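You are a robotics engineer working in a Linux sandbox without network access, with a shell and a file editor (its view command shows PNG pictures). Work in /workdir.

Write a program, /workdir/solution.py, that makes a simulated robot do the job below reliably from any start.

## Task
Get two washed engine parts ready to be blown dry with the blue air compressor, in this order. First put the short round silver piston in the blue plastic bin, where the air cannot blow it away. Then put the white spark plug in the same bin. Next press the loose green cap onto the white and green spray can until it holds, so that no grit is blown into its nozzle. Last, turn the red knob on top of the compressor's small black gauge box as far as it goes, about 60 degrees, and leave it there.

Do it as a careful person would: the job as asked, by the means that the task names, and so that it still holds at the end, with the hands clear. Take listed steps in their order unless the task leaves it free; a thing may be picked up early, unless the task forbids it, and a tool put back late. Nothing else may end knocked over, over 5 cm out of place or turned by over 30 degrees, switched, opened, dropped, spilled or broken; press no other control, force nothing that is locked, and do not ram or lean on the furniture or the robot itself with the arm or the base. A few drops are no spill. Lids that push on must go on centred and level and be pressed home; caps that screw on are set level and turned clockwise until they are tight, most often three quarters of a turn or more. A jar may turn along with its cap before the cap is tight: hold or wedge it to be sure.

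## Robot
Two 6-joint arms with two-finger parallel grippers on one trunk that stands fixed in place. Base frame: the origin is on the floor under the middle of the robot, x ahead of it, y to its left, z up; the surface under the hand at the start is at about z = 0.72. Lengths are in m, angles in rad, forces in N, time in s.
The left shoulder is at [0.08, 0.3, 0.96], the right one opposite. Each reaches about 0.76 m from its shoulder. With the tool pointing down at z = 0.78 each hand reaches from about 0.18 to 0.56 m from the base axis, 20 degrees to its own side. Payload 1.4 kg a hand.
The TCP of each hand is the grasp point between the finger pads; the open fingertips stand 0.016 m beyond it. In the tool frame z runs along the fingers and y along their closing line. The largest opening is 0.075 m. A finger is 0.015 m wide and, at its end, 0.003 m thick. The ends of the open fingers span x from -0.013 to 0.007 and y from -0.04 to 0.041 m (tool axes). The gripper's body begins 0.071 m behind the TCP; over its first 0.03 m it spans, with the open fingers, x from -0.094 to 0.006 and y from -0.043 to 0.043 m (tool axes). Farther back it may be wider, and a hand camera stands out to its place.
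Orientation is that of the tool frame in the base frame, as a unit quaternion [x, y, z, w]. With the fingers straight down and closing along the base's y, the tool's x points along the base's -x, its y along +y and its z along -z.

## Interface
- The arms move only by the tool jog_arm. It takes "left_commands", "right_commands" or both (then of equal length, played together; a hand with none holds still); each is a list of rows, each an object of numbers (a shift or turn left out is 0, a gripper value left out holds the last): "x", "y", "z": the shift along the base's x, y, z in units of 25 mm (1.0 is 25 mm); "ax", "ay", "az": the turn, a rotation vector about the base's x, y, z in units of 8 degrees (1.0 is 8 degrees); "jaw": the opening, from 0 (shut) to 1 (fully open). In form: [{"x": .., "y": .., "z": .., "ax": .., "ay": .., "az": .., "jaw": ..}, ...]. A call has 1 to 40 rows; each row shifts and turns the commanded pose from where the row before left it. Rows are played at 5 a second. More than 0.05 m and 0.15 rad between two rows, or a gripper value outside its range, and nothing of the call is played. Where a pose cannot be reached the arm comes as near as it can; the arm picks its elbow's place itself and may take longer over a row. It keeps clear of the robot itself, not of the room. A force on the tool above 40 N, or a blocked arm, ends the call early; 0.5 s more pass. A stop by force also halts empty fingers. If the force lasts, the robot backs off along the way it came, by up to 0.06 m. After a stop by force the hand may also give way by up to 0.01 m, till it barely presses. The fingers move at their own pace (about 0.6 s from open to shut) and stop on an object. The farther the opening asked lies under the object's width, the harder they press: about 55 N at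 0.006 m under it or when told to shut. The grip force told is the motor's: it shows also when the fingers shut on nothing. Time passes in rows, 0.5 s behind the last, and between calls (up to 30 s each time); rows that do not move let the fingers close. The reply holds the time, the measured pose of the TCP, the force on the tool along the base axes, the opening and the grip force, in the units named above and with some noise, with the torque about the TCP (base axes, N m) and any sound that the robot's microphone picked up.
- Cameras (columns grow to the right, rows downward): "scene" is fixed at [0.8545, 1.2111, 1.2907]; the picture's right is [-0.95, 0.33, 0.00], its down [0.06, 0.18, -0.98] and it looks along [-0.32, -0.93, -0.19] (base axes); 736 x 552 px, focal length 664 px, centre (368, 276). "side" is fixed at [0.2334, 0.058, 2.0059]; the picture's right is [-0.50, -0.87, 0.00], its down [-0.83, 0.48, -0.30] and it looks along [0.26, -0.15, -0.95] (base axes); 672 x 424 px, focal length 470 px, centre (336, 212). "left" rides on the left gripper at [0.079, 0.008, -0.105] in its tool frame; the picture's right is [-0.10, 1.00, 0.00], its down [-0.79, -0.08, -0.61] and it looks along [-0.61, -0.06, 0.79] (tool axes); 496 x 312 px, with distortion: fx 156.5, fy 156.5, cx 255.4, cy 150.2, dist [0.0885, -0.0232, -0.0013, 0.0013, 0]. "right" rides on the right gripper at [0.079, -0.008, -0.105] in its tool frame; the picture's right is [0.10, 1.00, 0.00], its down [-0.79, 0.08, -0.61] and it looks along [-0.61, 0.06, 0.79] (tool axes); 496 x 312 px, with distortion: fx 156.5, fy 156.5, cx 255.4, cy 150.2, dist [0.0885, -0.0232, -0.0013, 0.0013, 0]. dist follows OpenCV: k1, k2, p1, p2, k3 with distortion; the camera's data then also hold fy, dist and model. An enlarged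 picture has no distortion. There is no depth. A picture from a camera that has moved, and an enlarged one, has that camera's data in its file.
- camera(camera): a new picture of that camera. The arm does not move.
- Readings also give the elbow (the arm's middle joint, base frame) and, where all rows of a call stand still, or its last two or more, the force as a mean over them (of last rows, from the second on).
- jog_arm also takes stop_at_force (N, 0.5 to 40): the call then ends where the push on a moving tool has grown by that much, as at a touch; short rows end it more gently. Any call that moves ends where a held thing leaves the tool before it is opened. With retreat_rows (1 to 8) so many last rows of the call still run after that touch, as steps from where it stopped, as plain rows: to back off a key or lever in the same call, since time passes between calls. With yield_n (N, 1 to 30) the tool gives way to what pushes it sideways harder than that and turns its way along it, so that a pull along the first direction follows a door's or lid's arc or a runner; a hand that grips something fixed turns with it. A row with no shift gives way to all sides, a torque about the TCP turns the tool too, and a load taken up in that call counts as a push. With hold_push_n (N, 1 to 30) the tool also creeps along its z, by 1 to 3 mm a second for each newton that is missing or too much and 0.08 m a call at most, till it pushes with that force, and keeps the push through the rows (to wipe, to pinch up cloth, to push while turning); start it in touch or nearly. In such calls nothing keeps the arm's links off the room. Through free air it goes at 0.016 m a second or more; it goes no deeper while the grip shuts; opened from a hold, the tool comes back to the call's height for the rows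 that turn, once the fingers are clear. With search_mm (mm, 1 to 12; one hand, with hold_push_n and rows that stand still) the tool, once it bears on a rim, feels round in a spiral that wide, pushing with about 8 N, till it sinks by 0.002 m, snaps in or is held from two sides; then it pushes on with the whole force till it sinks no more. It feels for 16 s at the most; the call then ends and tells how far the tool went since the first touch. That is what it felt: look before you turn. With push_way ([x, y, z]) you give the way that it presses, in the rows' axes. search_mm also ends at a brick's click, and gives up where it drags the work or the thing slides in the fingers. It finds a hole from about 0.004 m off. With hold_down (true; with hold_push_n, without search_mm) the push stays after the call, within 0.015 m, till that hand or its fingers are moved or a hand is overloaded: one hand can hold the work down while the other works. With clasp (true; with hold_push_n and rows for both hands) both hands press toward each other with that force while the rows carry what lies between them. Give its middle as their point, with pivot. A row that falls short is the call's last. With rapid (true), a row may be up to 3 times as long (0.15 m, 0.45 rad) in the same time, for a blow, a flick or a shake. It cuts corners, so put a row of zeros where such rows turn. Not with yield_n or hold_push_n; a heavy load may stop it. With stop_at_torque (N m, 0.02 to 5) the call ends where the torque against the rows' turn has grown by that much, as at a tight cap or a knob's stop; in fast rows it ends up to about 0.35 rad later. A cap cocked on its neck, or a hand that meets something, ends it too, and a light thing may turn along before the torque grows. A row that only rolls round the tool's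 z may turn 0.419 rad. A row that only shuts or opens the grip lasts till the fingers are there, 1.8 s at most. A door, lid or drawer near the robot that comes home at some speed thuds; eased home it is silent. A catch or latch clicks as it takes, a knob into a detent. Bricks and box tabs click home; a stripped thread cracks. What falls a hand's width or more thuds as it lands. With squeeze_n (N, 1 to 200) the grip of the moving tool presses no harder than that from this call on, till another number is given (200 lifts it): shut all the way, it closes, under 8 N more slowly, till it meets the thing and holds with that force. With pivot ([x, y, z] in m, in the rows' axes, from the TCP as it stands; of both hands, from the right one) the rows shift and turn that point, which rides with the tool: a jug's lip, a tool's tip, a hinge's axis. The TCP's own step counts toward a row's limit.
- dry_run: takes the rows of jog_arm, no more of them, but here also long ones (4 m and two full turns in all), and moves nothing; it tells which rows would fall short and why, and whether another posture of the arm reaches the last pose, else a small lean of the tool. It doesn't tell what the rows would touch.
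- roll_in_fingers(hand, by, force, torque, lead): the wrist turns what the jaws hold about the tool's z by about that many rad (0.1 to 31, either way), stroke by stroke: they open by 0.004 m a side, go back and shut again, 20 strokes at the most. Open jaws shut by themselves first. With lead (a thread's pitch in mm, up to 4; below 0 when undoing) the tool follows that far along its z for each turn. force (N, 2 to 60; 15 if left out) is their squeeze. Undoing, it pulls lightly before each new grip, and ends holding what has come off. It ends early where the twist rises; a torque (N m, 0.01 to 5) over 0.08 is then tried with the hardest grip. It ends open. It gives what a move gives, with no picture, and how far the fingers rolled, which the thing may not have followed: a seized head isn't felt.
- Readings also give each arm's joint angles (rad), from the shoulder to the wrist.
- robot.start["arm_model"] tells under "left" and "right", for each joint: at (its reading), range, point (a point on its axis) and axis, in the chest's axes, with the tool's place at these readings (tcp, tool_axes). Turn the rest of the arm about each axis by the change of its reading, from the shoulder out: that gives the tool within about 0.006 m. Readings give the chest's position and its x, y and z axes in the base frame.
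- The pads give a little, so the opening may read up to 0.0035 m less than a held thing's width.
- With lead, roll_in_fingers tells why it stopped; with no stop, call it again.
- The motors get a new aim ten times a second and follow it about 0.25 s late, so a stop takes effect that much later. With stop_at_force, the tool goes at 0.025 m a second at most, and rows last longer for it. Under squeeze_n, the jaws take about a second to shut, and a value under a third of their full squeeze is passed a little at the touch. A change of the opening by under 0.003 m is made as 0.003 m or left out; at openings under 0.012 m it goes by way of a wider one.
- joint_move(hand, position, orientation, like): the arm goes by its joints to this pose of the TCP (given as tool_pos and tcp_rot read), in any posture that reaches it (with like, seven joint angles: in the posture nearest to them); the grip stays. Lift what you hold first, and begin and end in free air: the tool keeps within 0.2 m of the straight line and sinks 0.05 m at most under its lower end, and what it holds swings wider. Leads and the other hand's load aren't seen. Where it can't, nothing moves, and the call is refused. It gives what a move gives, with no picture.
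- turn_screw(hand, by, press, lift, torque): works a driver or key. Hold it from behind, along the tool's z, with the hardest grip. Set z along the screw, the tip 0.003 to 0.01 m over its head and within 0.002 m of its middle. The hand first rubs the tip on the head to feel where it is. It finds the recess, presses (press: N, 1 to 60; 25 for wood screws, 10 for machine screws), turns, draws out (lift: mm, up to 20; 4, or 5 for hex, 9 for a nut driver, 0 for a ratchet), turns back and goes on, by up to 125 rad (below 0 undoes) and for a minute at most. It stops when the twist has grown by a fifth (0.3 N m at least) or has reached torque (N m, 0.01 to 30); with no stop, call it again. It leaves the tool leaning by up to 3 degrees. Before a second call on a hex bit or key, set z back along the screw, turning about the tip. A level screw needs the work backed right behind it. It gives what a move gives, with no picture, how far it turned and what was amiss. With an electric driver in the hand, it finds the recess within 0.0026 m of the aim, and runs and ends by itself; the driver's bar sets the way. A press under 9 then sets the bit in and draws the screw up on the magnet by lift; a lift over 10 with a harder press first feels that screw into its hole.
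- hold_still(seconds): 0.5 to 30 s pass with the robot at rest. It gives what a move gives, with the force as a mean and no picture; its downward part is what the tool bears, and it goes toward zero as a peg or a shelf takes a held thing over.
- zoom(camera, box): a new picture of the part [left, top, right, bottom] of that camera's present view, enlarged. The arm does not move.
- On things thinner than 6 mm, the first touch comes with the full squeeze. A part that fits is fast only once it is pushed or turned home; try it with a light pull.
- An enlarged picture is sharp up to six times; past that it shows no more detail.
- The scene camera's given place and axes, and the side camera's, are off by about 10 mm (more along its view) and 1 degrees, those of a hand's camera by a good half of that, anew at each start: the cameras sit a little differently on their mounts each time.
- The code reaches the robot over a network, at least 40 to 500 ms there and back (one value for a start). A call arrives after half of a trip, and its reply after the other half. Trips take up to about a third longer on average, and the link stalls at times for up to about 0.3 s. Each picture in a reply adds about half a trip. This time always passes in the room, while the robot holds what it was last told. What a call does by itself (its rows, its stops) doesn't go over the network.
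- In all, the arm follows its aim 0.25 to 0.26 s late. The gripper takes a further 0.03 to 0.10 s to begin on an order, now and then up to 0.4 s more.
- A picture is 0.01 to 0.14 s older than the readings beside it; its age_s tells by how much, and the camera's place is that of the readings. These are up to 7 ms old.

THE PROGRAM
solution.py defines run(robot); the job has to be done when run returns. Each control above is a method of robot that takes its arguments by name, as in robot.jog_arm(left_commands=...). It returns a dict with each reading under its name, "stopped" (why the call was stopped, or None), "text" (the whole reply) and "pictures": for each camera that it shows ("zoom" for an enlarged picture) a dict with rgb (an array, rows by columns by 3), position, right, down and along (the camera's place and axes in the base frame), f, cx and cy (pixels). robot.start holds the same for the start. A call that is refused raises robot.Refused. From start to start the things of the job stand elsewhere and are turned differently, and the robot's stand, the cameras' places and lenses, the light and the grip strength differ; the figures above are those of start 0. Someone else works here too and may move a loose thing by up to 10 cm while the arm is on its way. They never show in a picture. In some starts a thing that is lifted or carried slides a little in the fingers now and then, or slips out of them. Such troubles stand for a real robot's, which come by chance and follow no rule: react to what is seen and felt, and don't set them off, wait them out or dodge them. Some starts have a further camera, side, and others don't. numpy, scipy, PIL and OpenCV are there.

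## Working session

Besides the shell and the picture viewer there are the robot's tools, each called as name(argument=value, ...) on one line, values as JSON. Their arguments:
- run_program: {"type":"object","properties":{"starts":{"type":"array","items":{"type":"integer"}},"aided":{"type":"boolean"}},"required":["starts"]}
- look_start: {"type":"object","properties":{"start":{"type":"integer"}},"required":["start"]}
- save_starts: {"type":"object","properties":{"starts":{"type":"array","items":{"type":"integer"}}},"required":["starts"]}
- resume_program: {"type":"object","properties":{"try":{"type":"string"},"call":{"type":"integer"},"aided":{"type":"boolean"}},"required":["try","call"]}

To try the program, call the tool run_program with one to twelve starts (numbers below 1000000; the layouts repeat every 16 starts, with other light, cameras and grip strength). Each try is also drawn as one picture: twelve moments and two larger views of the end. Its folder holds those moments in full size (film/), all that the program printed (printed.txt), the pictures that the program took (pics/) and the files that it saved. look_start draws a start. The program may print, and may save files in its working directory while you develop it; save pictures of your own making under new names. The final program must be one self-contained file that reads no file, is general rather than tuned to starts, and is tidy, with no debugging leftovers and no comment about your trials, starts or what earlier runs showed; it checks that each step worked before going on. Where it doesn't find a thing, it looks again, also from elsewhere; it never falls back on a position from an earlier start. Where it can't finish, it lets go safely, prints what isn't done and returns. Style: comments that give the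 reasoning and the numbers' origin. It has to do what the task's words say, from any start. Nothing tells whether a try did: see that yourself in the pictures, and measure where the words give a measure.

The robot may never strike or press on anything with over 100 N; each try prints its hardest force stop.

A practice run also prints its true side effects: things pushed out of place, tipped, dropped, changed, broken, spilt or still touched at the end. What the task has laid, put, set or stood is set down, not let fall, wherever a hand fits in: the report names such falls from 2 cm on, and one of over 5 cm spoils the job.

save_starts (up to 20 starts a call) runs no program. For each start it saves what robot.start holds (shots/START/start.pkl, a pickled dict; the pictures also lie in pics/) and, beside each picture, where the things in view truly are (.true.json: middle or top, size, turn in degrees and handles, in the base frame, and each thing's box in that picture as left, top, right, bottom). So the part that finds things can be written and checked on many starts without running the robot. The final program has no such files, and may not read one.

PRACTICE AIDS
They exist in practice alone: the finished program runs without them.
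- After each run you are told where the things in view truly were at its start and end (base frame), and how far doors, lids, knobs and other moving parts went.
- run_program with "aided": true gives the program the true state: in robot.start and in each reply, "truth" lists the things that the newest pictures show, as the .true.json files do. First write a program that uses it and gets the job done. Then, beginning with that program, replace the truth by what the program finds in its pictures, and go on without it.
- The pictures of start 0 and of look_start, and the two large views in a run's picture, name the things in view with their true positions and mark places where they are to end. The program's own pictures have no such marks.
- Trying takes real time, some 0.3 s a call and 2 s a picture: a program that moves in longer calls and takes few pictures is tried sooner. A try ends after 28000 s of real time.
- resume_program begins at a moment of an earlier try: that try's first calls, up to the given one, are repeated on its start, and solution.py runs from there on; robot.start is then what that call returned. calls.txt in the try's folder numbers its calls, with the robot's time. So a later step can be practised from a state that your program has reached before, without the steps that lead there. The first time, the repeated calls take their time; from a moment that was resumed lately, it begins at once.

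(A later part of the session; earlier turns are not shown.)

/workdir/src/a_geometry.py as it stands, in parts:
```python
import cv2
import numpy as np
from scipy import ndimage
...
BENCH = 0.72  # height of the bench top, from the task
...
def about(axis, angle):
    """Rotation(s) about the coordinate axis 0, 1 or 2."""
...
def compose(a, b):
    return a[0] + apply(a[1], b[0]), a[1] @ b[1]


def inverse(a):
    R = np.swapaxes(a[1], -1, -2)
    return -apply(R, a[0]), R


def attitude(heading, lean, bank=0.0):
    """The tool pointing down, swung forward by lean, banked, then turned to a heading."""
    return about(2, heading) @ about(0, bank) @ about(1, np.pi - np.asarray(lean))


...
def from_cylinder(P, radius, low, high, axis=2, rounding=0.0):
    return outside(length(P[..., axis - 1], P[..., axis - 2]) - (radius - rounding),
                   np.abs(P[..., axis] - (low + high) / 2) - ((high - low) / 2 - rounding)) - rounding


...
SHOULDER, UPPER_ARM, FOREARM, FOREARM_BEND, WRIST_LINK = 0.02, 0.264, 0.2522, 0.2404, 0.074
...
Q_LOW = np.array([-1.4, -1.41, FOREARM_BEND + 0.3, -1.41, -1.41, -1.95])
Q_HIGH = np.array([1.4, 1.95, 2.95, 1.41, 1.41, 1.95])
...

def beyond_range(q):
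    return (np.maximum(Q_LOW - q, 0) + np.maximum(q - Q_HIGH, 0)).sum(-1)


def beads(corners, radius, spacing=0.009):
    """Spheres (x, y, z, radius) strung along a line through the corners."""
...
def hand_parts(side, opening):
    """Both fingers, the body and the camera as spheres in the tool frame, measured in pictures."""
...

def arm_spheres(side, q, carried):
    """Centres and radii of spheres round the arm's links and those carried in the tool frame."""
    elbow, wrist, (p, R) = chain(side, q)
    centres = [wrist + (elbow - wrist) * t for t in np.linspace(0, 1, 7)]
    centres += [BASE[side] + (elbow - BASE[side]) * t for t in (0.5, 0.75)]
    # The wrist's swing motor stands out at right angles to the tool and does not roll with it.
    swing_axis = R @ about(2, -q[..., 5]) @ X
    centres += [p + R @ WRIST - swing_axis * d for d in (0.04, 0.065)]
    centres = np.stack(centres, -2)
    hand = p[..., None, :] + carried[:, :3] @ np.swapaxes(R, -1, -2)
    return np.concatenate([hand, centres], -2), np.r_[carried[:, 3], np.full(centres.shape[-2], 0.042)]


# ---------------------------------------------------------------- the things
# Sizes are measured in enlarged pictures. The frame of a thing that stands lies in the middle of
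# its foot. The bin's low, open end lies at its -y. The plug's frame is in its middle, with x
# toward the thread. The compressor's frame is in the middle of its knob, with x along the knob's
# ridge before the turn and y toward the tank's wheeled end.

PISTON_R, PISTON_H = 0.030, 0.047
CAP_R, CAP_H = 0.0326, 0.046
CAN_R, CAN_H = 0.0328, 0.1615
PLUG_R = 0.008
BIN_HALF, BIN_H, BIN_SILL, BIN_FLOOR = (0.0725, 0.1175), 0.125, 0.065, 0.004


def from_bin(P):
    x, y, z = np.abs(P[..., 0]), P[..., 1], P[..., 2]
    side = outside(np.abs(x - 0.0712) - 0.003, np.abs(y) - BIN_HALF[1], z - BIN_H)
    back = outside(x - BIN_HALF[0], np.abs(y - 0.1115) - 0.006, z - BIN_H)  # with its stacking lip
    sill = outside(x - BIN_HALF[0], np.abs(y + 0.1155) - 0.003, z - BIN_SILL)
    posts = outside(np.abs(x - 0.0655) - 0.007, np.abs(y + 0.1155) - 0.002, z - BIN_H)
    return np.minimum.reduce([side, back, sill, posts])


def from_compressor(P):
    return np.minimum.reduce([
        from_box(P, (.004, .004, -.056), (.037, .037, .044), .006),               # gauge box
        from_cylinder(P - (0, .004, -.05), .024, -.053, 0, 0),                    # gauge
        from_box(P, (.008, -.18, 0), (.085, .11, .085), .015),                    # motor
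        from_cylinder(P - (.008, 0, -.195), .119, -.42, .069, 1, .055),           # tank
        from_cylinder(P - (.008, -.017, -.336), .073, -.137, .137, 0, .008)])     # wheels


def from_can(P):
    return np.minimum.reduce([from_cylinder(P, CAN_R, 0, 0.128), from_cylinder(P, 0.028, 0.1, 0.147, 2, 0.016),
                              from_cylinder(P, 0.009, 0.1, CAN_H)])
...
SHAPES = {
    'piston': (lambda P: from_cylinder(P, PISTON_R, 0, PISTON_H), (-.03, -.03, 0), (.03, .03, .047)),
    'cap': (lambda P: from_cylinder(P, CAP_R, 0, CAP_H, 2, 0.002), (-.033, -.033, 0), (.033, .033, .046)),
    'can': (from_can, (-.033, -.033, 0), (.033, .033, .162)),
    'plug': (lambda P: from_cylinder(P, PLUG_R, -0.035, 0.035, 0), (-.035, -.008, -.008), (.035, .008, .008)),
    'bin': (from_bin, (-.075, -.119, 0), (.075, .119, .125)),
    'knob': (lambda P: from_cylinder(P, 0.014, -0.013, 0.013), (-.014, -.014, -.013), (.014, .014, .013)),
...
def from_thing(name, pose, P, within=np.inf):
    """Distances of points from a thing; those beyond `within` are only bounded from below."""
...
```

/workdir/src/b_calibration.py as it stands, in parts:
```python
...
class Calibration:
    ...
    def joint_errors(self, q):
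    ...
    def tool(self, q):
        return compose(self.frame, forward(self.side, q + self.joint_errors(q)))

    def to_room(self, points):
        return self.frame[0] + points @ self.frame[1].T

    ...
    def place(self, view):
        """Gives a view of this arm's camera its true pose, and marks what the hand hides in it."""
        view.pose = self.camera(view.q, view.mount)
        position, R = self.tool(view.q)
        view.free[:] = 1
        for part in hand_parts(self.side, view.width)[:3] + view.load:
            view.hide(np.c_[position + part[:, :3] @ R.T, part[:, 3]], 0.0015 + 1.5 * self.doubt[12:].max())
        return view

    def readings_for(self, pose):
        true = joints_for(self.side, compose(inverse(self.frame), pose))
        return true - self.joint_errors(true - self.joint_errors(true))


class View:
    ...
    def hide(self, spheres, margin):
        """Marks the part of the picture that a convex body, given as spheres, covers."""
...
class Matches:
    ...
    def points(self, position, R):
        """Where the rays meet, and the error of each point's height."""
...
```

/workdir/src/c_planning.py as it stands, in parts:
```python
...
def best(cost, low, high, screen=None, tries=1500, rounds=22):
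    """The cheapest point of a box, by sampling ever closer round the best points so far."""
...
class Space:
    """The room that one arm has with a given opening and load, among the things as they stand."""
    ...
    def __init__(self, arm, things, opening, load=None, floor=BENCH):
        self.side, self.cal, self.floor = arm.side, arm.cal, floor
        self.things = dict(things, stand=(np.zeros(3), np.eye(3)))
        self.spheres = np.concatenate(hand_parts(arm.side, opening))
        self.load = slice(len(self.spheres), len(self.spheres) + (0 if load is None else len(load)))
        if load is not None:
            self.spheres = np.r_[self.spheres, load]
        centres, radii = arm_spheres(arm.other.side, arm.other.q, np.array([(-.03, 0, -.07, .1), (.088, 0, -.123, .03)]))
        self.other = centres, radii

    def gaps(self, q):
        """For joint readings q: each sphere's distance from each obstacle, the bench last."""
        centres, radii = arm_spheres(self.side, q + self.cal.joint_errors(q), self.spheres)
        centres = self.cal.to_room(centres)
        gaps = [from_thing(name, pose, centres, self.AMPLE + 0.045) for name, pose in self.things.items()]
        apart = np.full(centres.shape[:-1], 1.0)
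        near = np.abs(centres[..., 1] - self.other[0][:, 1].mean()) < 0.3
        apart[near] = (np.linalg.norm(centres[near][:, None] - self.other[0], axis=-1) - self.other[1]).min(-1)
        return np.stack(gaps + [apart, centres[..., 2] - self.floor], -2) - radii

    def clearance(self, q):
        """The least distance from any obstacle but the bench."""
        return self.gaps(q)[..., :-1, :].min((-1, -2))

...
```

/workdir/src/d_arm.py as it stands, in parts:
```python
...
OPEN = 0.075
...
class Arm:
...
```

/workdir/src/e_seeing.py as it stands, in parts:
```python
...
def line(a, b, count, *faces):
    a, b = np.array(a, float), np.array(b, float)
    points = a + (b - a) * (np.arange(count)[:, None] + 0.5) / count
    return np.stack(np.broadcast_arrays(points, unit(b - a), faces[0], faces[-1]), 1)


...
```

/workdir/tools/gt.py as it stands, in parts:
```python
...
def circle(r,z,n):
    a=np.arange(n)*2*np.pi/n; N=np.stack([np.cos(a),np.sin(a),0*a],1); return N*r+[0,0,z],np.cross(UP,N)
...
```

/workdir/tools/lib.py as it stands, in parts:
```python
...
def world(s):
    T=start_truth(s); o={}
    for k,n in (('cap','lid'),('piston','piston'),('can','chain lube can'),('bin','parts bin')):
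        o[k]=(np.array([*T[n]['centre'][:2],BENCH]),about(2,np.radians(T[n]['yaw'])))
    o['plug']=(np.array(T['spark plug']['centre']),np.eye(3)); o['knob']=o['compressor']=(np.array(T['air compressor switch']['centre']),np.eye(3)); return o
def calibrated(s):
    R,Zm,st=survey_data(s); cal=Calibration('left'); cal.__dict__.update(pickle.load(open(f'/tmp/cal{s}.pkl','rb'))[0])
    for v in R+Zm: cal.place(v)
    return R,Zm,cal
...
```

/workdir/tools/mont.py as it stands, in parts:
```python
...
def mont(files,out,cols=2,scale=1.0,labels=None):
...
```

View /workdir/start0/pics/000_scene.png

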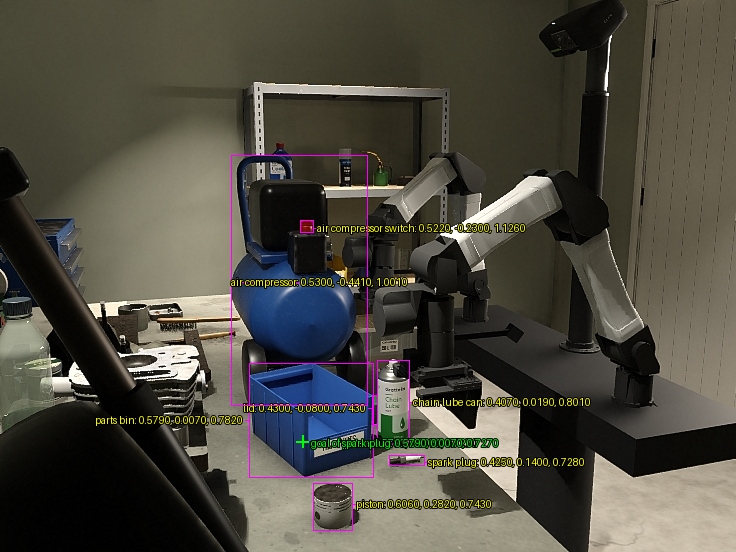

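```bash
cd /workdir && cat shots/0/pics/000_scene.true.json | head -c 2500; echo; cat tools/feas.py | head -60; cat tools/mont.py; cat tools/summ.py
```

```text
{"time_s": 0.0, "things": [{"name": "piston", "centre": [0.606, 0.282, 0.743], "size": [0.06, 0.06, 0.047], "yaw": -158.0, "tilt": 0, "foot_top_z": [0.72, 0.767], "box": [313, 483, 352, 530]}, {"name": "parts bin", "centre": [0.579, 0.007, 0.782], "size": [0.15, 0.235, 0.125], "yaw": -165.0, "tilt": 0, "foot_top_z": [0.72, 0.845], "handles": [[0.549, 0.118, 0.785]], "box": [249, 363, 373, 477]}, {"name": "spark plug", "centre": [0.425, 0.14, 0.728], "size": [0.018, 0.016, 0.07], "yaw": -90.0, "tilt": 90, "foot_top_z": [0.72, 0.736], "box": [389, 455, 424, 465]}, {"name": "chain lube can", "centre": [0.407, 0.019, 0.801], "size": [0.066, 0.066, 0.162], "yaw": -178.0, "tilt": 0, "foot_top_z": [0.72, 0.881], "box": [377, 360, 409, 443]}, {"name": "air compressor switch", "centre": [0.522, -0.23, 1.126], "handles": [[0.522, -0.23, 1.124]], "moves": "turns", "axis": [0.0, 0.0, -1.0], "pivot": [0.522, -0.23, 1.115], "now": 0.0, "shut_open": [0.0, 60.0], "box": [300, 220, 313, 232]}, {"name": "lid", "centre": [0.43, -0.08, 0.743], "size": [0.066, 0.066, 0.046], "yaw": -90.0, "tilt": 0, "foot_top_z": [0.72, 0.765], "box": [372, 395, 377, 425]}, {"name": "air compressor", "centre": [0.53, -0.441, 1.001], "size": [0.561, 0.27, 0.562], "yaw": -90.0, "tilt": 0, "foot_top_z": [0.72, 1.282], "handles": [[0.53, -0.708, 1.268]], "box": [231, 155, 367, 405]}]}
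import sys,time; sys.path.insert(0,'/workdir/tools')
from dev import start_truth
exec(open('/workdir/src/a_geometry.py').read())
np.set_printoptions(precision=3,suppress=True,linewidth=160)
def world(s):
    T={t['name']:t for t in start_truth(s)}; o={}
    for k,n in (('cap','lid'),('piston','piston'),('can','chain lube can'),('bin','parts bin')):
        o[k]=(np.array([*T[n]['centre'][:2],BENCH]),about(2,np.radians(T[n]['yaw'])))
    o['plug']=(np.array(T['spark plug']['centre']),np.eye(3)); o['compressor']=(np.array(T['air compressor switch']['centre']),np.eye(3)); return o
def clearance(side,q,car,W,names):
    C,r=arm_spheres(side,q,car); return np.min([(from_thing(n,W[n],C)-r).min(-1) for n in names],0),(C[...,2]-r).min(-1)-BENCH
def cem(cost,lo,hi,pre,n=1500,it=7,rng=np.random.default_rng(0)):
    lo,hi=np.array(lo,float),np.array(hi,float); x=rng.uniform(lo,hi,(40000,len(lo))); x=x[np.argsort(pre(x),kind='stable')[:n]]; c=cost(x); sp=(hi-lo)*.12
    for i in range(it):
        k=np.argsort(c)[:max(5,100-6*i)]; y=np.clip(x[rng.choice(k,500)]+rng.normal(size=(500,len(lo)))*sp*rng.uniform(.2,1,(500,1)),lo,hi); x=np.r_[x[k],y]; c=np.r_[c[k],cost(y)]; sp=sp*.87
    return x[c.argmin()],c.min()
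d=np.radians
import os
CL=float(os.environ.get("CL",.014)); Q_LOW[2]=FOREARM_BEND+float(os.environ.get("EB",.3)); SIDE=os.environ.get("SIDE","left")
def study(s,side=SIDE):
    W=world(s); out=''
    ring=np.concatenate([beads([(.027*np.cos(a),.027*np.sin(a),z) for a in np.linspace(0,6.283,17)],.003,1) for z in(.003,.044)])
    for name in ('piston','plug'):
        def poses(x):
            if name=='piston':
                Rt=about(2,x[:,2])@about(0,x[:,3])@about(1,x[:,4]); G=(np.array([0,0,.044]),attitude(0,x[:,5])); tilt=np.arccos(Rt[:,2,2]); low=.03*np.sin(tilt)
                fall=x[:,6]+low+.0235*(np.cos(tilt)-1); sp=ring
            else:
                Rt=about(2,x[:,2])@about(1,x[:,4])@about(0,x[:,3]*4); G=(np.c_[x[:,7],0*x[:,7],0*x[:,7]+.009],attitude(0,x[:,5])); tilt=np.abs(x[:,4]); low=.008+.03*np.sin(tilt); fall=x[:,6]+low-.008; sp=beads([(-.03,0,0),(.03,0,0)],.006)
            p=W['bin'][0]+np.c_[x[:,0],x[:,1],low+x[:,6]+.004]@W['bin'][1].T
            return (p,Rt),compose((p,Rt),G),fall,tilt,sp
        def ev(x):
            th,tool,fall,tilt,sp=poses(x); q=joints_for(side,tool)
            cl,fl=clearance(side,q,hand_spheres(side,.068 if name=='piston' else .025),W,['bin','can','compressor'])
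            P=th[0][:,None]+sp[:,:3]@np.swapaxes(th[1],1,2); cl=np.minimum(cl,(from_thing('bin',W['bin'],P)-sp[:,3]).min(-1))
            return q,cl,fl,fall,tilt
        def cost(x):
            q,cl,fl,fall,tilt=ev(x); return fall/.01+(tilt/d(20))**2+(np.maximum(CL-cl,0)/.002)**2+beyond_range(q)*100+(np.maximum(.005-fl,0)/.003)**2
        pre=lambda x:beyond_range(joints_for(side,poses(x)[1]))
        x,c=cem(cost,[-.04 if name=='piston' else -.055,-.08,-np.pi,-d(20),-d(20),d(-20),0,-.015],[.04 if name=='piston' else .055,.08,np.pi,d(20),d(20),d(50),.06,.015],pre,n=6000,it=25)
        q,cl,fl,fall,tilt=ev(x[None])
        out+='%s fall %2.0f clr %2.0f tilt %2.0f lean %3.0f head %4.0f bank %3.0f xy(%3.0f %3.0f) elb %.2f | '%(name,fall[0]*1e3,cl[0]*1e3,np.degrees(tilt[0]),np.degrees(x[5]),np.degrees(x[2]),np.degrees(x[3])*(4 if name=='plug' else 1),x[0]*1e3,x[1]*1e3,q[0,2])
    print(s,out,flush=True)
if __name__=='__main__':
    for s in map(int,sys.argv[1:]): study(s)
import sys
from PIL import Image, ImageDraw
def mont(files,out,cols=2,scale=1.0,labels=None):
    ims=[Image.open(f).convert('RGB') if isinstance(f,str) else Image.fromarray(f) for f in files]
    w=int(max(i.width for i in ims)*scale);h=int(max(i.height for i in ims)*scale)
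    rows=(len(ims)+cols-1)//cols
    M=Image.new('RGB',(w*cols,h*rows))
    for k,i in enumerate(ims):
        i=i.resize((int(i.width*scale),int(i.height*scale)),Image.LANCZOS)
        lab=labels[k] if labels else (files[k][-32:] if isinstance(files[k],str) else str(k))
        ImageDraw.Draw(i).text((3,3),lab,fill=(255,255,0))
        M.paste(i,(k%cols*w,k//cols*h))
    M.save(out)
if __name__=='__main__':
    mont(sys.argv[4:],sys.argv[1],int(sys.argv[2]),float(sys.argv[3]))
import json,glob,pickle,sys,numpy as np
for s in map(int,sys.argv[1:]):
    th={}
    for f in glob.glob(f'shots/{s}/pics/*.true.json'):
        for t in json.load(open(f))['things']: th[t['name']]=t
    st=pickle.load(open(f'shots/{s}/start.pkl','rb'))
    print('---',s,list(st['pictures']),'L',st['left_tool_pos'],'R',st['right_tool_pos'],'chest',st['chest position'])
    for c in ('scene','side'):
        if c in st['pictures']:
            p=st['pictures'][c];print('   ',c,p['position'],p['along'],p['f'],p['rgb'].shape)
    for n,t in sorted(th.items()):
        print('   %-24s'%n,t['centre'],t.get('size'),t.get('yaw'),t.get('tilt'),t.get('foot_top_z'),t.get('handles',''))
```

```bash
cd /workdir && python - <<'EOF'
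import re
p='src/a_geometry.py'; s=open(p).read()
old=s[s.index("# ---------------------------------------------------------------- the things"):s.index("def from_bin(P):")]
new='''# ---------------------------------------------------------------- the things
# Sizes are measured in enlarged pictures. The frames of the piston, the plug and the cap lie in
# their middles, with z along their axes (toward the crown, the thread and the top); those of the
# can and the bin lie in the middle of their feet, with the bin's low end at its -y. The
# compressor's frame is in the middle of its knob, with y toward the tank's wheeled end.

ROUND = {'piston': (0.030, 0.0235), 'plug': (0.008, 0.035), 'cap': (0.0324, 0.023)}  # radius, half length
CAN_R, CAN_H = 0.0328, 0.1615
BIN_HALF, BIN_H, BIN_SILL, BIN_FLOOR = (0.0725, 0.1175), 0.125, 0.065, 0.004
UPRIGHT, LYING, UPSIDE_DOWN = about(1, np.array([0, 0.5, 1]) * np.pi)


def below_middle(name, R):
    """How far a round thing, turned like this, reaches down from its middle."""
    radius, half = ROUND[name]
    steep = np.minimum(np.abs(R[..., 2, 2]), 1)
    return half * steep + radius * np.sqrt(1 - steep ** 2)


def body_spheres(name):
    """A round thing as spheres in its own frame."""
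    radius, half = ROUND[name]
    if name == 'plug':  # only its hexagon is as thick as the full radius
        return np.r_[beads([(0, 0, -0.03), (0, 0, 0.03)], 0.006), [(0, 0, 0.008, radius)]]
    return np.concatenate([beads(about(2, np.arange(20) * np.pi / 10) @ (radius - 0.004, 0, z), 0.004)
                           for z in (0.004 - half, 0, half - 0.004)])


def placed(pose, spheres):
    return np.c_[pose[0] + spheres[:, :3] @ pose[1].T, spheres[:, 3]]


'''
s=s.replace(old,new)
old=s[s.index("    'piston': (lambda P: from_cylinder(P, PISTON_R"):s.index("    'bin': (from_bin")]
s=s.replace(old,'''    **{name: (lambda P, r=r, h=h: from_cylinder(P, r, -h, h), (-r, -r, -h), (r, r, h)) for name, (r, h) in ROUND.items()},
    'can': (from_can, (-.033, -.033, 0), (.033, .033, .162)),
''')
open(p,'w').write(s)

p='src/c_planning.py'; s=open(p).read()
old=s[s.index("    def gaps(self, q):"):s.index("    def clearance(self, q):")]
new='''    def distances(self, points):
        """The points' distances from each obstacle, the bench last."""
        found = [from_thing(name, pose, points, self.AMPLE + 0.045) for name, pose in self.things.items()]
        apart = np.full(points.shape[:-1], 1.0)
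        near = np.abs(points[..., 1] - self.other[0][:, 1].mean()) < 0.3
        apart[near] = (np.linalg.norm(points[near][:, None] - self.other[0], axis=-1) - self.other[1]).min(-1)
        return np.stack(found + [apart, points[..., 2] - self.floor], -2)

    def gaps(self, q):
        """For joint readings q: how far each sphere of the arm is from each obstacle."""
        centres, radii = arm_spheres(self.side, q + self.cal.joint_errors(q), self.spheres)
        return self.distances(self.cal.to_room(centres)) - radii

'''
s=s.replace(old,new)
s=s.replace("        self.load = slice(len(self.spheres), len(self.spheres) + (0 if load is None else len(load)))\n","")
open(p,'w').write(s)
p='src/a_geometry.py'; s=open(p).read()
s=s.replace('''def beyond_range(q):
    return (np.maximum(Q_LOW - q, 0) + np.maximum(q - Q_HIGH, 0)).sum(-1)''','''def beyond_range(q, margin=0.0):
    return (np.maximum(Q_LOW + margin - q, 0) + np.maximum(q - Q_HIGH + margin, 0)).sum(-1)''')
open(p,'w').write(s)
p='src/b_calibration.py'; s=open(p).read()
s=s.replace('''        position, R = self.tool(view.q)
        view.free[:] = 1''','''        view.free[:] = 1''').replace("view.hide(np.c_[position + part[:, :3] @ R.T, part[:, 3]], ","view.hide(placed(self.tool(view.q), part), ")
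open(p,'w').write(s)
p='tools/lib.py'; s=open(p).read()
old=s[s.index("    for k,n in (('cap','lid')"):s.index("def calibrated")]
s=s.replace(old,'''    return from_truth(T.values())
NAMES={'lid':'cap','piston':'piston','chain lube can':'can','parts bin':'bin','spark plug':'plug','air compressor switch':'knob'}
def from_truth(L):
    o={}
    for t in L:
        k=NAMES.get(t['name'])
        if k in('can','bin'): o[k]=(np.array([*t['centre'][:2],BENCH]),about(2,np.radians(t['yaw'])))
        elif k in('cap','piston'): o[k]=(np.array([*t['centre'][:2],BENCH+ROUND[k][1]]),UPRIGHT)
        elif k=='plug': o[k]=(np.array(t['centre']),LYING)
        elif k=='knob': o['knob']=o['compressor']=(np.array(t['centre']),np.eye(3))
    return o
''')
open(p,'w').write(s)
EOF
cat > src/f_transfer.py <<'EOF'


# ---------------------------------------------------------------- choosing a grasp and a set-down
# The bin's walls and the arm's short reach leave few ways to set a thing down in it, so the grasp
# is chosen together with the set-down. Costs are in units of "just worth avoiding".

def over(value, limit, scale):
    return (np.maximum(value - limit, 0) / scale) ** 2


def joint_cost(q):
    return (beyond_range(q) / 0.01) ** 2 + (beyond_range(q, 0.25) / 0.4) ** 2


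def cramp_cost(gaps):
    # The hand is where it is thought to be within about 4 mm, and so are the things.
    return (over(0.022, gaps, 0.013) + over(0.009, gaps, 0.001)).sum(-1)


def raised(pose, height):
    return pose[0] + height * Z, pose[1]


def grasps(name, pose, x):
    """Tool poses on a round thing, and the thing's pose in the tool frame for each.

    x holds the heading, the lean, and two numbers from 0 to 1 that say how near its edge or end
    the thing is taken. The fingers always close level, across the thing's axis."""
    heading, lean, shallow, forward_end = x.T
    radius, half = ROUND[name]
    axis = pose[1][:, 2]
    if abs(axis[2]) < 0.7:
        along = np.arctan2(axis[1], axis[0])
        heading = along + np.pi * np.round((heading - along) / np.pi)
    ahead = about(2, heading) @ X
    R = attitude(heading, lean)
    if name == 'plug':  # the fingertips' lower corners go right down to the bench
        corner = R @ (0, 0, 0.016) + R @ X * np.where(lean > 0, 0.008, -0.005)[:, None]
        position = pose[0] + (0.001 - radius) * Z + ahead * (0.006 - 0.02 * forward_end)[:, None] - corner
        position += ahead * (0.007 * np.sin(lean))[:, None]
    else:  # the line of touch crosses the fingers 8 to 20 mm from their ends
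        height = shallow * (half - 0.009) if abs(axis[2]) > 0.7 else 0 * shallow
        position = pose[0] + height[:, None] * Z - R @ Z * (0.012 * forward_end - 0.004)[:, None]
    # A round thing's frame may be turned about its axis: here so that its y is the closing line.
    thing = np.stack([np.cross(R @ Y, axis), R @ Y, axis + 0 * ahead], -1)
    return (position, R), compose(inverse((position, R)), (pose[0], thing))


class Target:
    """Where a thing may be set down: in a rectangle of a frame, on a level, how tilted, how high."""

    def __init__(self, frame, half, level, rest, pitch=0.0, roll=0.0, fall=0.0):
        self.frame, self.level, self.rest = frame, level, rest
        self.low = [-half[0], -half[1], -np.pi, -pitch, -roll, 0]
        self.high = [half[0], half[1], np.pi, pitch, roll, fall]

    def poses(self, name, held, x):
        """The thing's poses, and how far its middle sinks when it is let go."""
        # Of a lying thing's two ends, the one that lay ahead in the hand stays ahead.
        ahead = np.where(held[1][..., 0, 2] > 0, -1, 1) if abs(self.rest[2, 2]) < 0.7 else 1
        R = about(2, x[:, 2]) @ about(0, x[:, 4]) @ about(1, x[:, 3] + ahead * np.arccos(self.rest[2, 2]))
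        height = below_middle(name, R) + x[:, 5]
        position = self.frame[0] * (1, 1, 0) + np.c_[x[:, :2], self.level + height] @ self.frame[1].T
        return (position, R), height - below_middle(name, self.rest)


def spread(name):
    """The openings with which a thing is approached and let go."""
    return (0.04, 0.028) if name == 'plug' else (OPEN, min(OPEN, 2 * ROUND[name][0] + 0.01))


def plan_transfer(arm, things, name, target, held=None, avoid=()):
    """The tool's poses at the grasp and at the set-down, the thing's pose in the hand, and the cost.

    With held, the thing is in the hand already. Headings in avoid have been tried in vain."""
    others = {n: pose for n, pose in things.items() if n != name}
    taking = Space(arm, others, spread(name)[0])
    setting = Space(arm, {n: pose for n, pose in others.items() if pose is not target.frame or n == 'bin'},
                    spread(name)[1], floor=min(target.level, BENCH + BIN_FLOOR))
    body = body_spheres(name)

    def poses(x):
        grasp, in_hand = (None, held) if held else grasps(name, things[name], x[:, 6:])
        thing, fall = target.poses(name, in_hand, x)
        return grasp, compose(thing, inverse(in_hand)), in_hand, thing, fall

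    def quick(x):
        grasp, release, _, _, fall = poses(x)
        # Falls are noted from 2 cm on and spoil the job from 5 cm on.
        cost = fall / 0.004 + over(fall, 0.014, 0.003) + over(x[:, 3] ** 2 + x[:, 4] ** 2, 0, 0.4)
        for pose in [release] + ([] if held else [grasp]):
            for height in (0, 0.025):
                cost = cost + joint_cost(arm.cal.readings_for(raised(pose, height)))
        if not held:
            cost = cost + (x[:, 7] / 0.9) ** 2 + 1.2 * x[:, 8] ** 2 + 1.2 * (x[:, 9] - 0.2) ** 2
            for heading in avoid:
                cost = cost + over(0.5, np.abs(x[:, 6] - heading), 0.25)
        return cost

    def full(x):
        grasp, release, _, thing, _ = poses(x)
        load = setting.distances(thing[0][:, None] + body[:, :3] @ np.swapaxes(thing[1], 1, 2)) - body[:, 3]
        cost = quick(x) + cramp_cost(load[:, :-1].min(-1))
        for space, pose, heights in [(setting, release, (0, 0.025))] + ([] if held else [(taking, grasp, (0, 0.035))]):
            gaps = np.min([space.gaps(arm.cal.readings_for(raised(pose, h))) for h in heights], 0)
            cost = cost + cramp_cost(gaps[:, :-1].min(-1)) + over(-0.001, gaps[:, -1].min(-1), 0.001)
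            cost = cost + over(0.015, gaps[:, -1, FINGERS:].min(-1), 0.003)
        return cost

    x, cost = best(full, target.low + [-np.pi, -0.6, 0, 0], target.high + [np.pi, 1.0, 1, 1], quick)
    grasp, release, in_hand, thing, fall = poses(x[None])
    first = lambda pose: (pose[0][0], pose[1][0])
    return SimpleNamespace(grasp=held or first(grasp), release=first(release), held=held or first(in_hand),
                           thing=first(thing), fall=fall[0], cost=cost, x=x)


def into_bin(things, name, rest):
    free = (0.6, 0.9) if name == 'plug' else (0, 0)
    return Target(things['bin'], np.subtract(BIN_HALF, ROUND[name][0] + 0.008), BENCH + BIN_FLOOR, rest, *free, 0.04)
EOF
python - <<'EOF'
p='/workdir/src/a_geometry.py'; s=open(p).read()
s=s.replace("import cv2\n","from types import SimpleNamespace\n\nimport cv2\n",1)
s=s.replace('''def arm_spheres(side''','''FINGERS = 2 * len(hand_parts('left', 0)[0])  # so many of the hand's spheres are the fingers'


def arm_spheres(side''')
open(p,'w').write(s)
EOF
mv src/e_seeing.py src/old_e_seeing.py.txt
cat > tools/plan1.py <<'EOF'
from lib import *
class Fake:
    def __init__(s,st): s.start=st
def arms(s):
    st=pickle.load(open(f'/workdir/shots/{s}/start.pkl','rb')); r=Fake(st); L,R=Arm(r,'left'),Arm(r,'right'); L.other,R.other=R,L; return L,R
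def desc(L,W,name,P):
    x=P.x; oth={n:p for n,p in W.items() if n!=name}; q=L.cal.readings_for(P.release)
    c=Space(L,oth,spread(name)[1],placed(P.held,body_spheres(name))).clearance(q); c0=Space(L,oth,spread(name)[0]).clearance(L.cal.readings_for(P.grasp))
    return '%s c%5.1f fall%3.0f clr%3.0f/%2.0f h%4.0f l%3.0f %.1f %.1f > xy%4.0f%4.0f h%4.0f p%3.0f r%3.0f el%.2f'%(name[:3],P.cost,P.fall*1e3,c*1e3,c0*1e3,*np.degrees(x[6:8]),x[8],x[9],*x[:2]*1e3,*np.degrees(x[2:5]),q[2]-FOREARM_BEND)
if __name__=='__main__':
  for s in map(int,sys.argv[1:]):
    L,R=arms(s); W=world(s); W.pop('knob'); t0=time.time()
    P=plan_transfer(L,W,'piston',into_bin(W,'piston',UPRIGHT)); o=desc(L,W,'piston',P); t1=time.time()-t0
    W['piston']=P.thing
    P=plan_transfer(L,W,'plug',into_bin(W,'plug',LYING)); o+=' | '+desc(L,W,'plug',P)
    print(s,o,'%.0fs'%t1,flush=True)
EOF
export OMP_NUM_THREADS=1 OPENBLAS_NUM_THREADS=1; cd tools; (python plan1.py 0 1 2 3 4 5 6 7 > /tmp/a.txt 2>&1 & python plan1.py 8 9 10 11 12 13 14 15 > /tmp/b.txt 2>&1; wait); cat /tmp/a.txt /tmp/b.txt
```

```text
0 pis c  3.5 fall  0 clr 10/79 h  -3 l 41 0.9 0.9 > xy  -5  19 h  15 p  0 r  0 el0.40 | plu c  1.9 fall  2 clr 15/17 h -71 l 43 0.2 0.2 > xy -28 -56 h -63 p  4 r 16 el1.14 5s
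1 pis c 20.4 fall  9 clr  5/40 h -17 l 31 1.0 0.8 > xy  -0  28 h -18 p  0 r  0 el0.58 | plu c119.0 fall 25 clr  9/-0 h  16 l  0 0.0 0.1 > xy  19 -57 h-108 p-22 r 36 el0.33 3s
2 pis c 18.5 fall  5 clr  5/35 h  -1 l 39 0.6 0.2 > xy   0  44 h -11 p  0 r  0 el0.45 | plu c 51.0 fall 31 clr  8/39 h -52 l 38 0.6 1.0 > xy  12 -38 h -94 p 12 r 43 el0.31 3s
3 pis c  3.9 fall  5 clr  9/50 h   7 l 40 0.8 0.1 > xy  -2 -48 h -39 p  0 r  0 el0.45 | plu c 11.5 fall 19 clr  8/29 h -20 l 37 0.3 0.4 > xy  -3  23 h -40 p -0 r 19 el0.34 3s
4 pis c 13.5 fall 19 clr  8/25 h -54 l 56 0.9 0.5 > xy  17  -2 h   3 p  0 r  0 el0.31 | plu c 80.5 fall 34 clr  6/11 h  63 l  1 0.4 0.4 > xy  42  65 h -85 p-22 r 38 el0.34 4s
5 pis c  9.7 fall 17 clr  9/89 h -44 l 54 0.8 0.7 > xy -17 -52 h -15 p  0 r  0 el0.31 | plu c 86.1 fall 38 clr  6/46 h -16 l 32 0.3 0.4 > xy -16   9 h -16 p-23 r -6 el0.30 3s
6 pis c  1.2 fall  0 clr 11/22 h -44 l 24 0.4 0.1 > xy -19  30 h  -2 p  0 r  0 el0.54 | plu c  2.6 fall  5 clr 13/41 h  77 l 21 0.4 0.7 > xy  32 -55 h -74 p -7 r 23 el0.47 4s
7 pis c  0.8 fall  0 clr 15/91 h  56 l 21 0.4 0.5 > xy -17  11 h   4 p  0 r  0 el0.58 | plu c  1.5 fall  1 clr 16/35 h  36 l 33 0.3 0.5 > xy  29 -61 h -64 p -2 r 16 el0.68 3s
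8 pis c  1.0 fall  0 clr 15/34 h -72 l 23 0.6 0.3 > xy  16  27 h  -3 p  0 r  0 el0.69 | plu c  0.4 fall  0 clr 21/50 h -40 l 27 0.3 0.4 > xy -18 -55 h -90 p -0 r 10 el0.84 3s
9 pis c 10.1 fall 15 clr  8/64 h -58 l 54 1.0 0.9 > xy -23  22 h -68 p  0 r  0 el0.33 | plu c150.4 fall 13 clr -3/44 h -55 l 18 0.2 0.4 > xy  40  19 h -15 p-28 r-51 el1.01 4s
10 pis c  1.6 fall  0 clr 12/77 h  16 l 28 0.4 0.8 > xy   8 -45 h  19 p  0 r  0 el0.49 | plu c  5.0 fall  6 clr  9/25 h -38 l 25 0.8 0.6 > xy -34  28 h -66 p -3 r 28 el0.37 3s
11 pis c  2.2 fall  0 clr  9/46 h  83 l 35 0.5 0.7 > xy  -4  -5 h -19 p  0 r  0 el0.46 | plu c  7.5 fall 16 clr  8/26 h  29 l 43 0.1 0.6 > xy  -3 -75 h -19 p  7 r -8 el0.40 3s
12 pis c 23.0 fall 15 clr  5/88 h  28 l 45 0.6 0.9 > xy  -0  21 h  -5 p  0 r  0 el0.40 | plu c166.4 fall 13 clr -3/41 h   3 l 35 0.2 0.1 > xy  49   3 h -14 p -9 r-50 el0.48 4s
13 pis c  2.0 fall  0 clr 12/54 h  -9 l 33 0.8 0.5 > xy  -5  15 h -21 p  0 r  0 el0.49 | plu c 51.1 fall 13 clr 11/ 2 h  30 l -2 0.3 0.5 > xy  30 -58 h -96 p-25 r 26 el0.40 3s
14 pis c  1.7 fall  0 clr 11/69 h -39 l 28 0.7 0.3 > xy  -9 -44 h -93 p  0 r  0 el0.50 | plu c  3.1 fall  6 clr 10/23 h   4 l 29 0.5 0.3 > xy -11  43 h -23 p -4 r  9 el0.49 3s
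15 pis c  2.2 fall  0 clr  9/78 h -43 l 33 0.6 0.7 > xy  -1 -45 h -62 p  0 r  0 el0.47 | plu c  8.8 fall 16 clr  9/12 h -23 l 30 0.9 0.7 > xy  -7  30 h -71 p  0 r 22 el0.40 5s
```

```bash
cd /workdir && python - <<'EOF'
p='/workdir/src/f_transfer.py'; s=open(p).read()
s=s.replace("2 * ROUND[name][0] + 0.01))","2 * ROUND[name][0] + 0.008))")
s=s.replace("held=None, avoid=()):","held=None, avoid=(), reserved=None):")
s=s.replace('''        for space, pose, heights in''','''        if reserved is not None:
            apart = SHAPES[name][0]((reserved[:, :3] - thing[0][:, None]) @ thing[1]) - reserved[:, 3]
            cost = cost + cramp_cost(apart.min(-1, keepdims=True))
        for space, pose, heights in''')
open(p,'w').write(s)
EOF
cat > tools/plan2.py <<'EOF'
from plan1 import *
for s in map(int,sys.argv[1:]):
    L,R=arms(s); W=world(s); W.pop('knob'); t0=time.time()
    W2={n:p for n,p in W.items() if n!='piston'}
    P=plan_transfer(L,W2,'plug',into_bin(W,'plug',LYING)); o=desc(L,W2,'plug',P)
    res=placed(P.release,np.r_[np.concatenate(hand_parts('left',.028)),placed(P.held,body_spheres('plug'))])
    P=plan_transfer(L,W,'piston',into_bin(W,'piston',UPRIGHT),reserved=res); o=desc(L,W,'piston',P)+' | '+o
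    print(s,o,flush=True)
EOF
export OMP_NUM_THREADS=1 OPENBLAS_NUM_THREADS=1; cd tools; (python plan2.py 1 2 3 4 > /tmp/a.txt 2>&1 & python plan2.py 5 9 12 13 15 > /tmp/b.txt 2>&1; wait); cat /tmp/a.txt /tmp/b.txt
cat > map.py <<'EOF'
from lib import *
ims=[]
for s in range(16):
    W=world(s); im=np.full((330,330,3),255,np.uint8); f=lambda p:(int((.45-p[1])*500),int((.85-p[0])*500))
    b=W['bin']; c=[f(b[0]+b[1]@(x*.0725,y*.1175,0)) for x,y in((-1,-1),(1,-1),(1,1),(-1,1))]
    cv2.polylines(im,[np.array(c)],True,(0,0,255),2); cv2.line(im,c[0],c[1],(0,200,255),3)
    for n,col,r in(('can',(0,0,0),.033),('cap',(0,160,0),.033),('piston',(128,128,128),.03),('knob',(255,0,0),.014)): cv2.circle(im,f(W[n][0]),int(r*500),col,2)
    cv2.line(im,f(W['plug'][0]-.035*X),f(W['plug'][0]+.035*X),(200,120,0),3)
    for r in(.55,.6,.65): cv2.circle(im,f((.06,.3)),int(r*500),(200,200,200),1)
    k=W['knob'][0]; cv2.rectangle(im,f(k+(.127,.069,0)),f(k+(-.11,-.4,0)),(100,100,255),1); cv2.rectangle(im,(0,0),(329,329),(0,0,0),1)
    ims.append(im)
mont(ims,'/workdir/view/map.png',4)
EOF
python map.py
```

```text
1 pis c 16.2 fall 15 clr  6/39 h -16 l 55 0.5 0.3 > xy  -0 -70 h -18 p  0 r  0 el0.36 | plu c 85.7 fall 17 clr  9/ 1 h  -4 l  0 1.0 0.0 > xy  16  23 h-104 p-27 r 17 el0.46
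2 pis c161.4 fall 40 clr  3/67 h -84 l 51 1.0 1.0 > xy  11  -7 h  -3 p  0 r  0 el0.35 | plu c 13.3 fall 20 clr  8/48 h -79 l 34 0.8 0.9 > xy   8  33 h -11 p -2 r -4 el0.35
3 pis c  7.3 fall 13 clr  9/76 h -25 l 52 0.8 0.8 > xy  16  29 h -38 p  0 r  0 el0.35 | plu c  2.6 fall  3 clr 13/29 h -20 l 38 0.3 0.0 > xy  32 -46 h  29 p -6 r-20 el0.36
4 pis c205.7 fall 34 clr -2/18 h  38 l 56 0.9 0.3 > xy -30 -76 h -17 p  0 r  0 el0.65 | plu c 36.1 fall 27 clr  6/11 h  27 l 23 0.5 0.5 > xy   7 -16 h   2 p-21 r-19 el0.31
5 pis c 11.7 fall 19 clr  8/88 h -38 l 54 0.6 0.9 > xy -18 -57 h -14 p  0 r  0 el0.31 | plu c 84.6 fall 39 clr  7/46 h  53 l 32 0.1 0.1 > xy -14  19 h -10 p-24 r-13 el0.30
9 pis c237.9 fall 16 clr -6/63 h -74 l 56 0.9 0.2 > xy  30 -59 h -17 p  0 r  0 el0.34 | plu c  9.2 fall 18 clr  9/26 h -48 l 37 0.4 0.5 > xy  15  -3 h -83 p 13 r 30 el0.36
12 pis c257.2 fall 11 clr -5/67 h  38 l 49 1.0 1.0 > xy -32  72 h   3 p  0 r  0 el0.80 | plu c 19.7 fall 23 clr  8/41 h  58 l 19 0.9 0.4 > xy  17 -10 h -96 p -7 r 34 el0.33
13 pis c  5.0 fall  4 clr  9/54 h -22 l 35 1.0 0.5 > xy   2 -45 h -37 p  0 r  0 el0.48 | plu c 51.3 fall 14 clr 10/ 2 h  -8 l 29 0.5 0.5 > xy  -6  23 h -20 p -3 r  7 el0.50
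15 pis c  8.9 fall 14 clr  9/84 h -44 l 52 0.8 0.9 > xy  20  19 h -62 p  0 r  0 el0.33 | plu c  0.9 fall  0 clr 21/13 h  71 l 29 0.1 0.3 > xy  15 -55 h  10 p -0 r-11 el0.53
```

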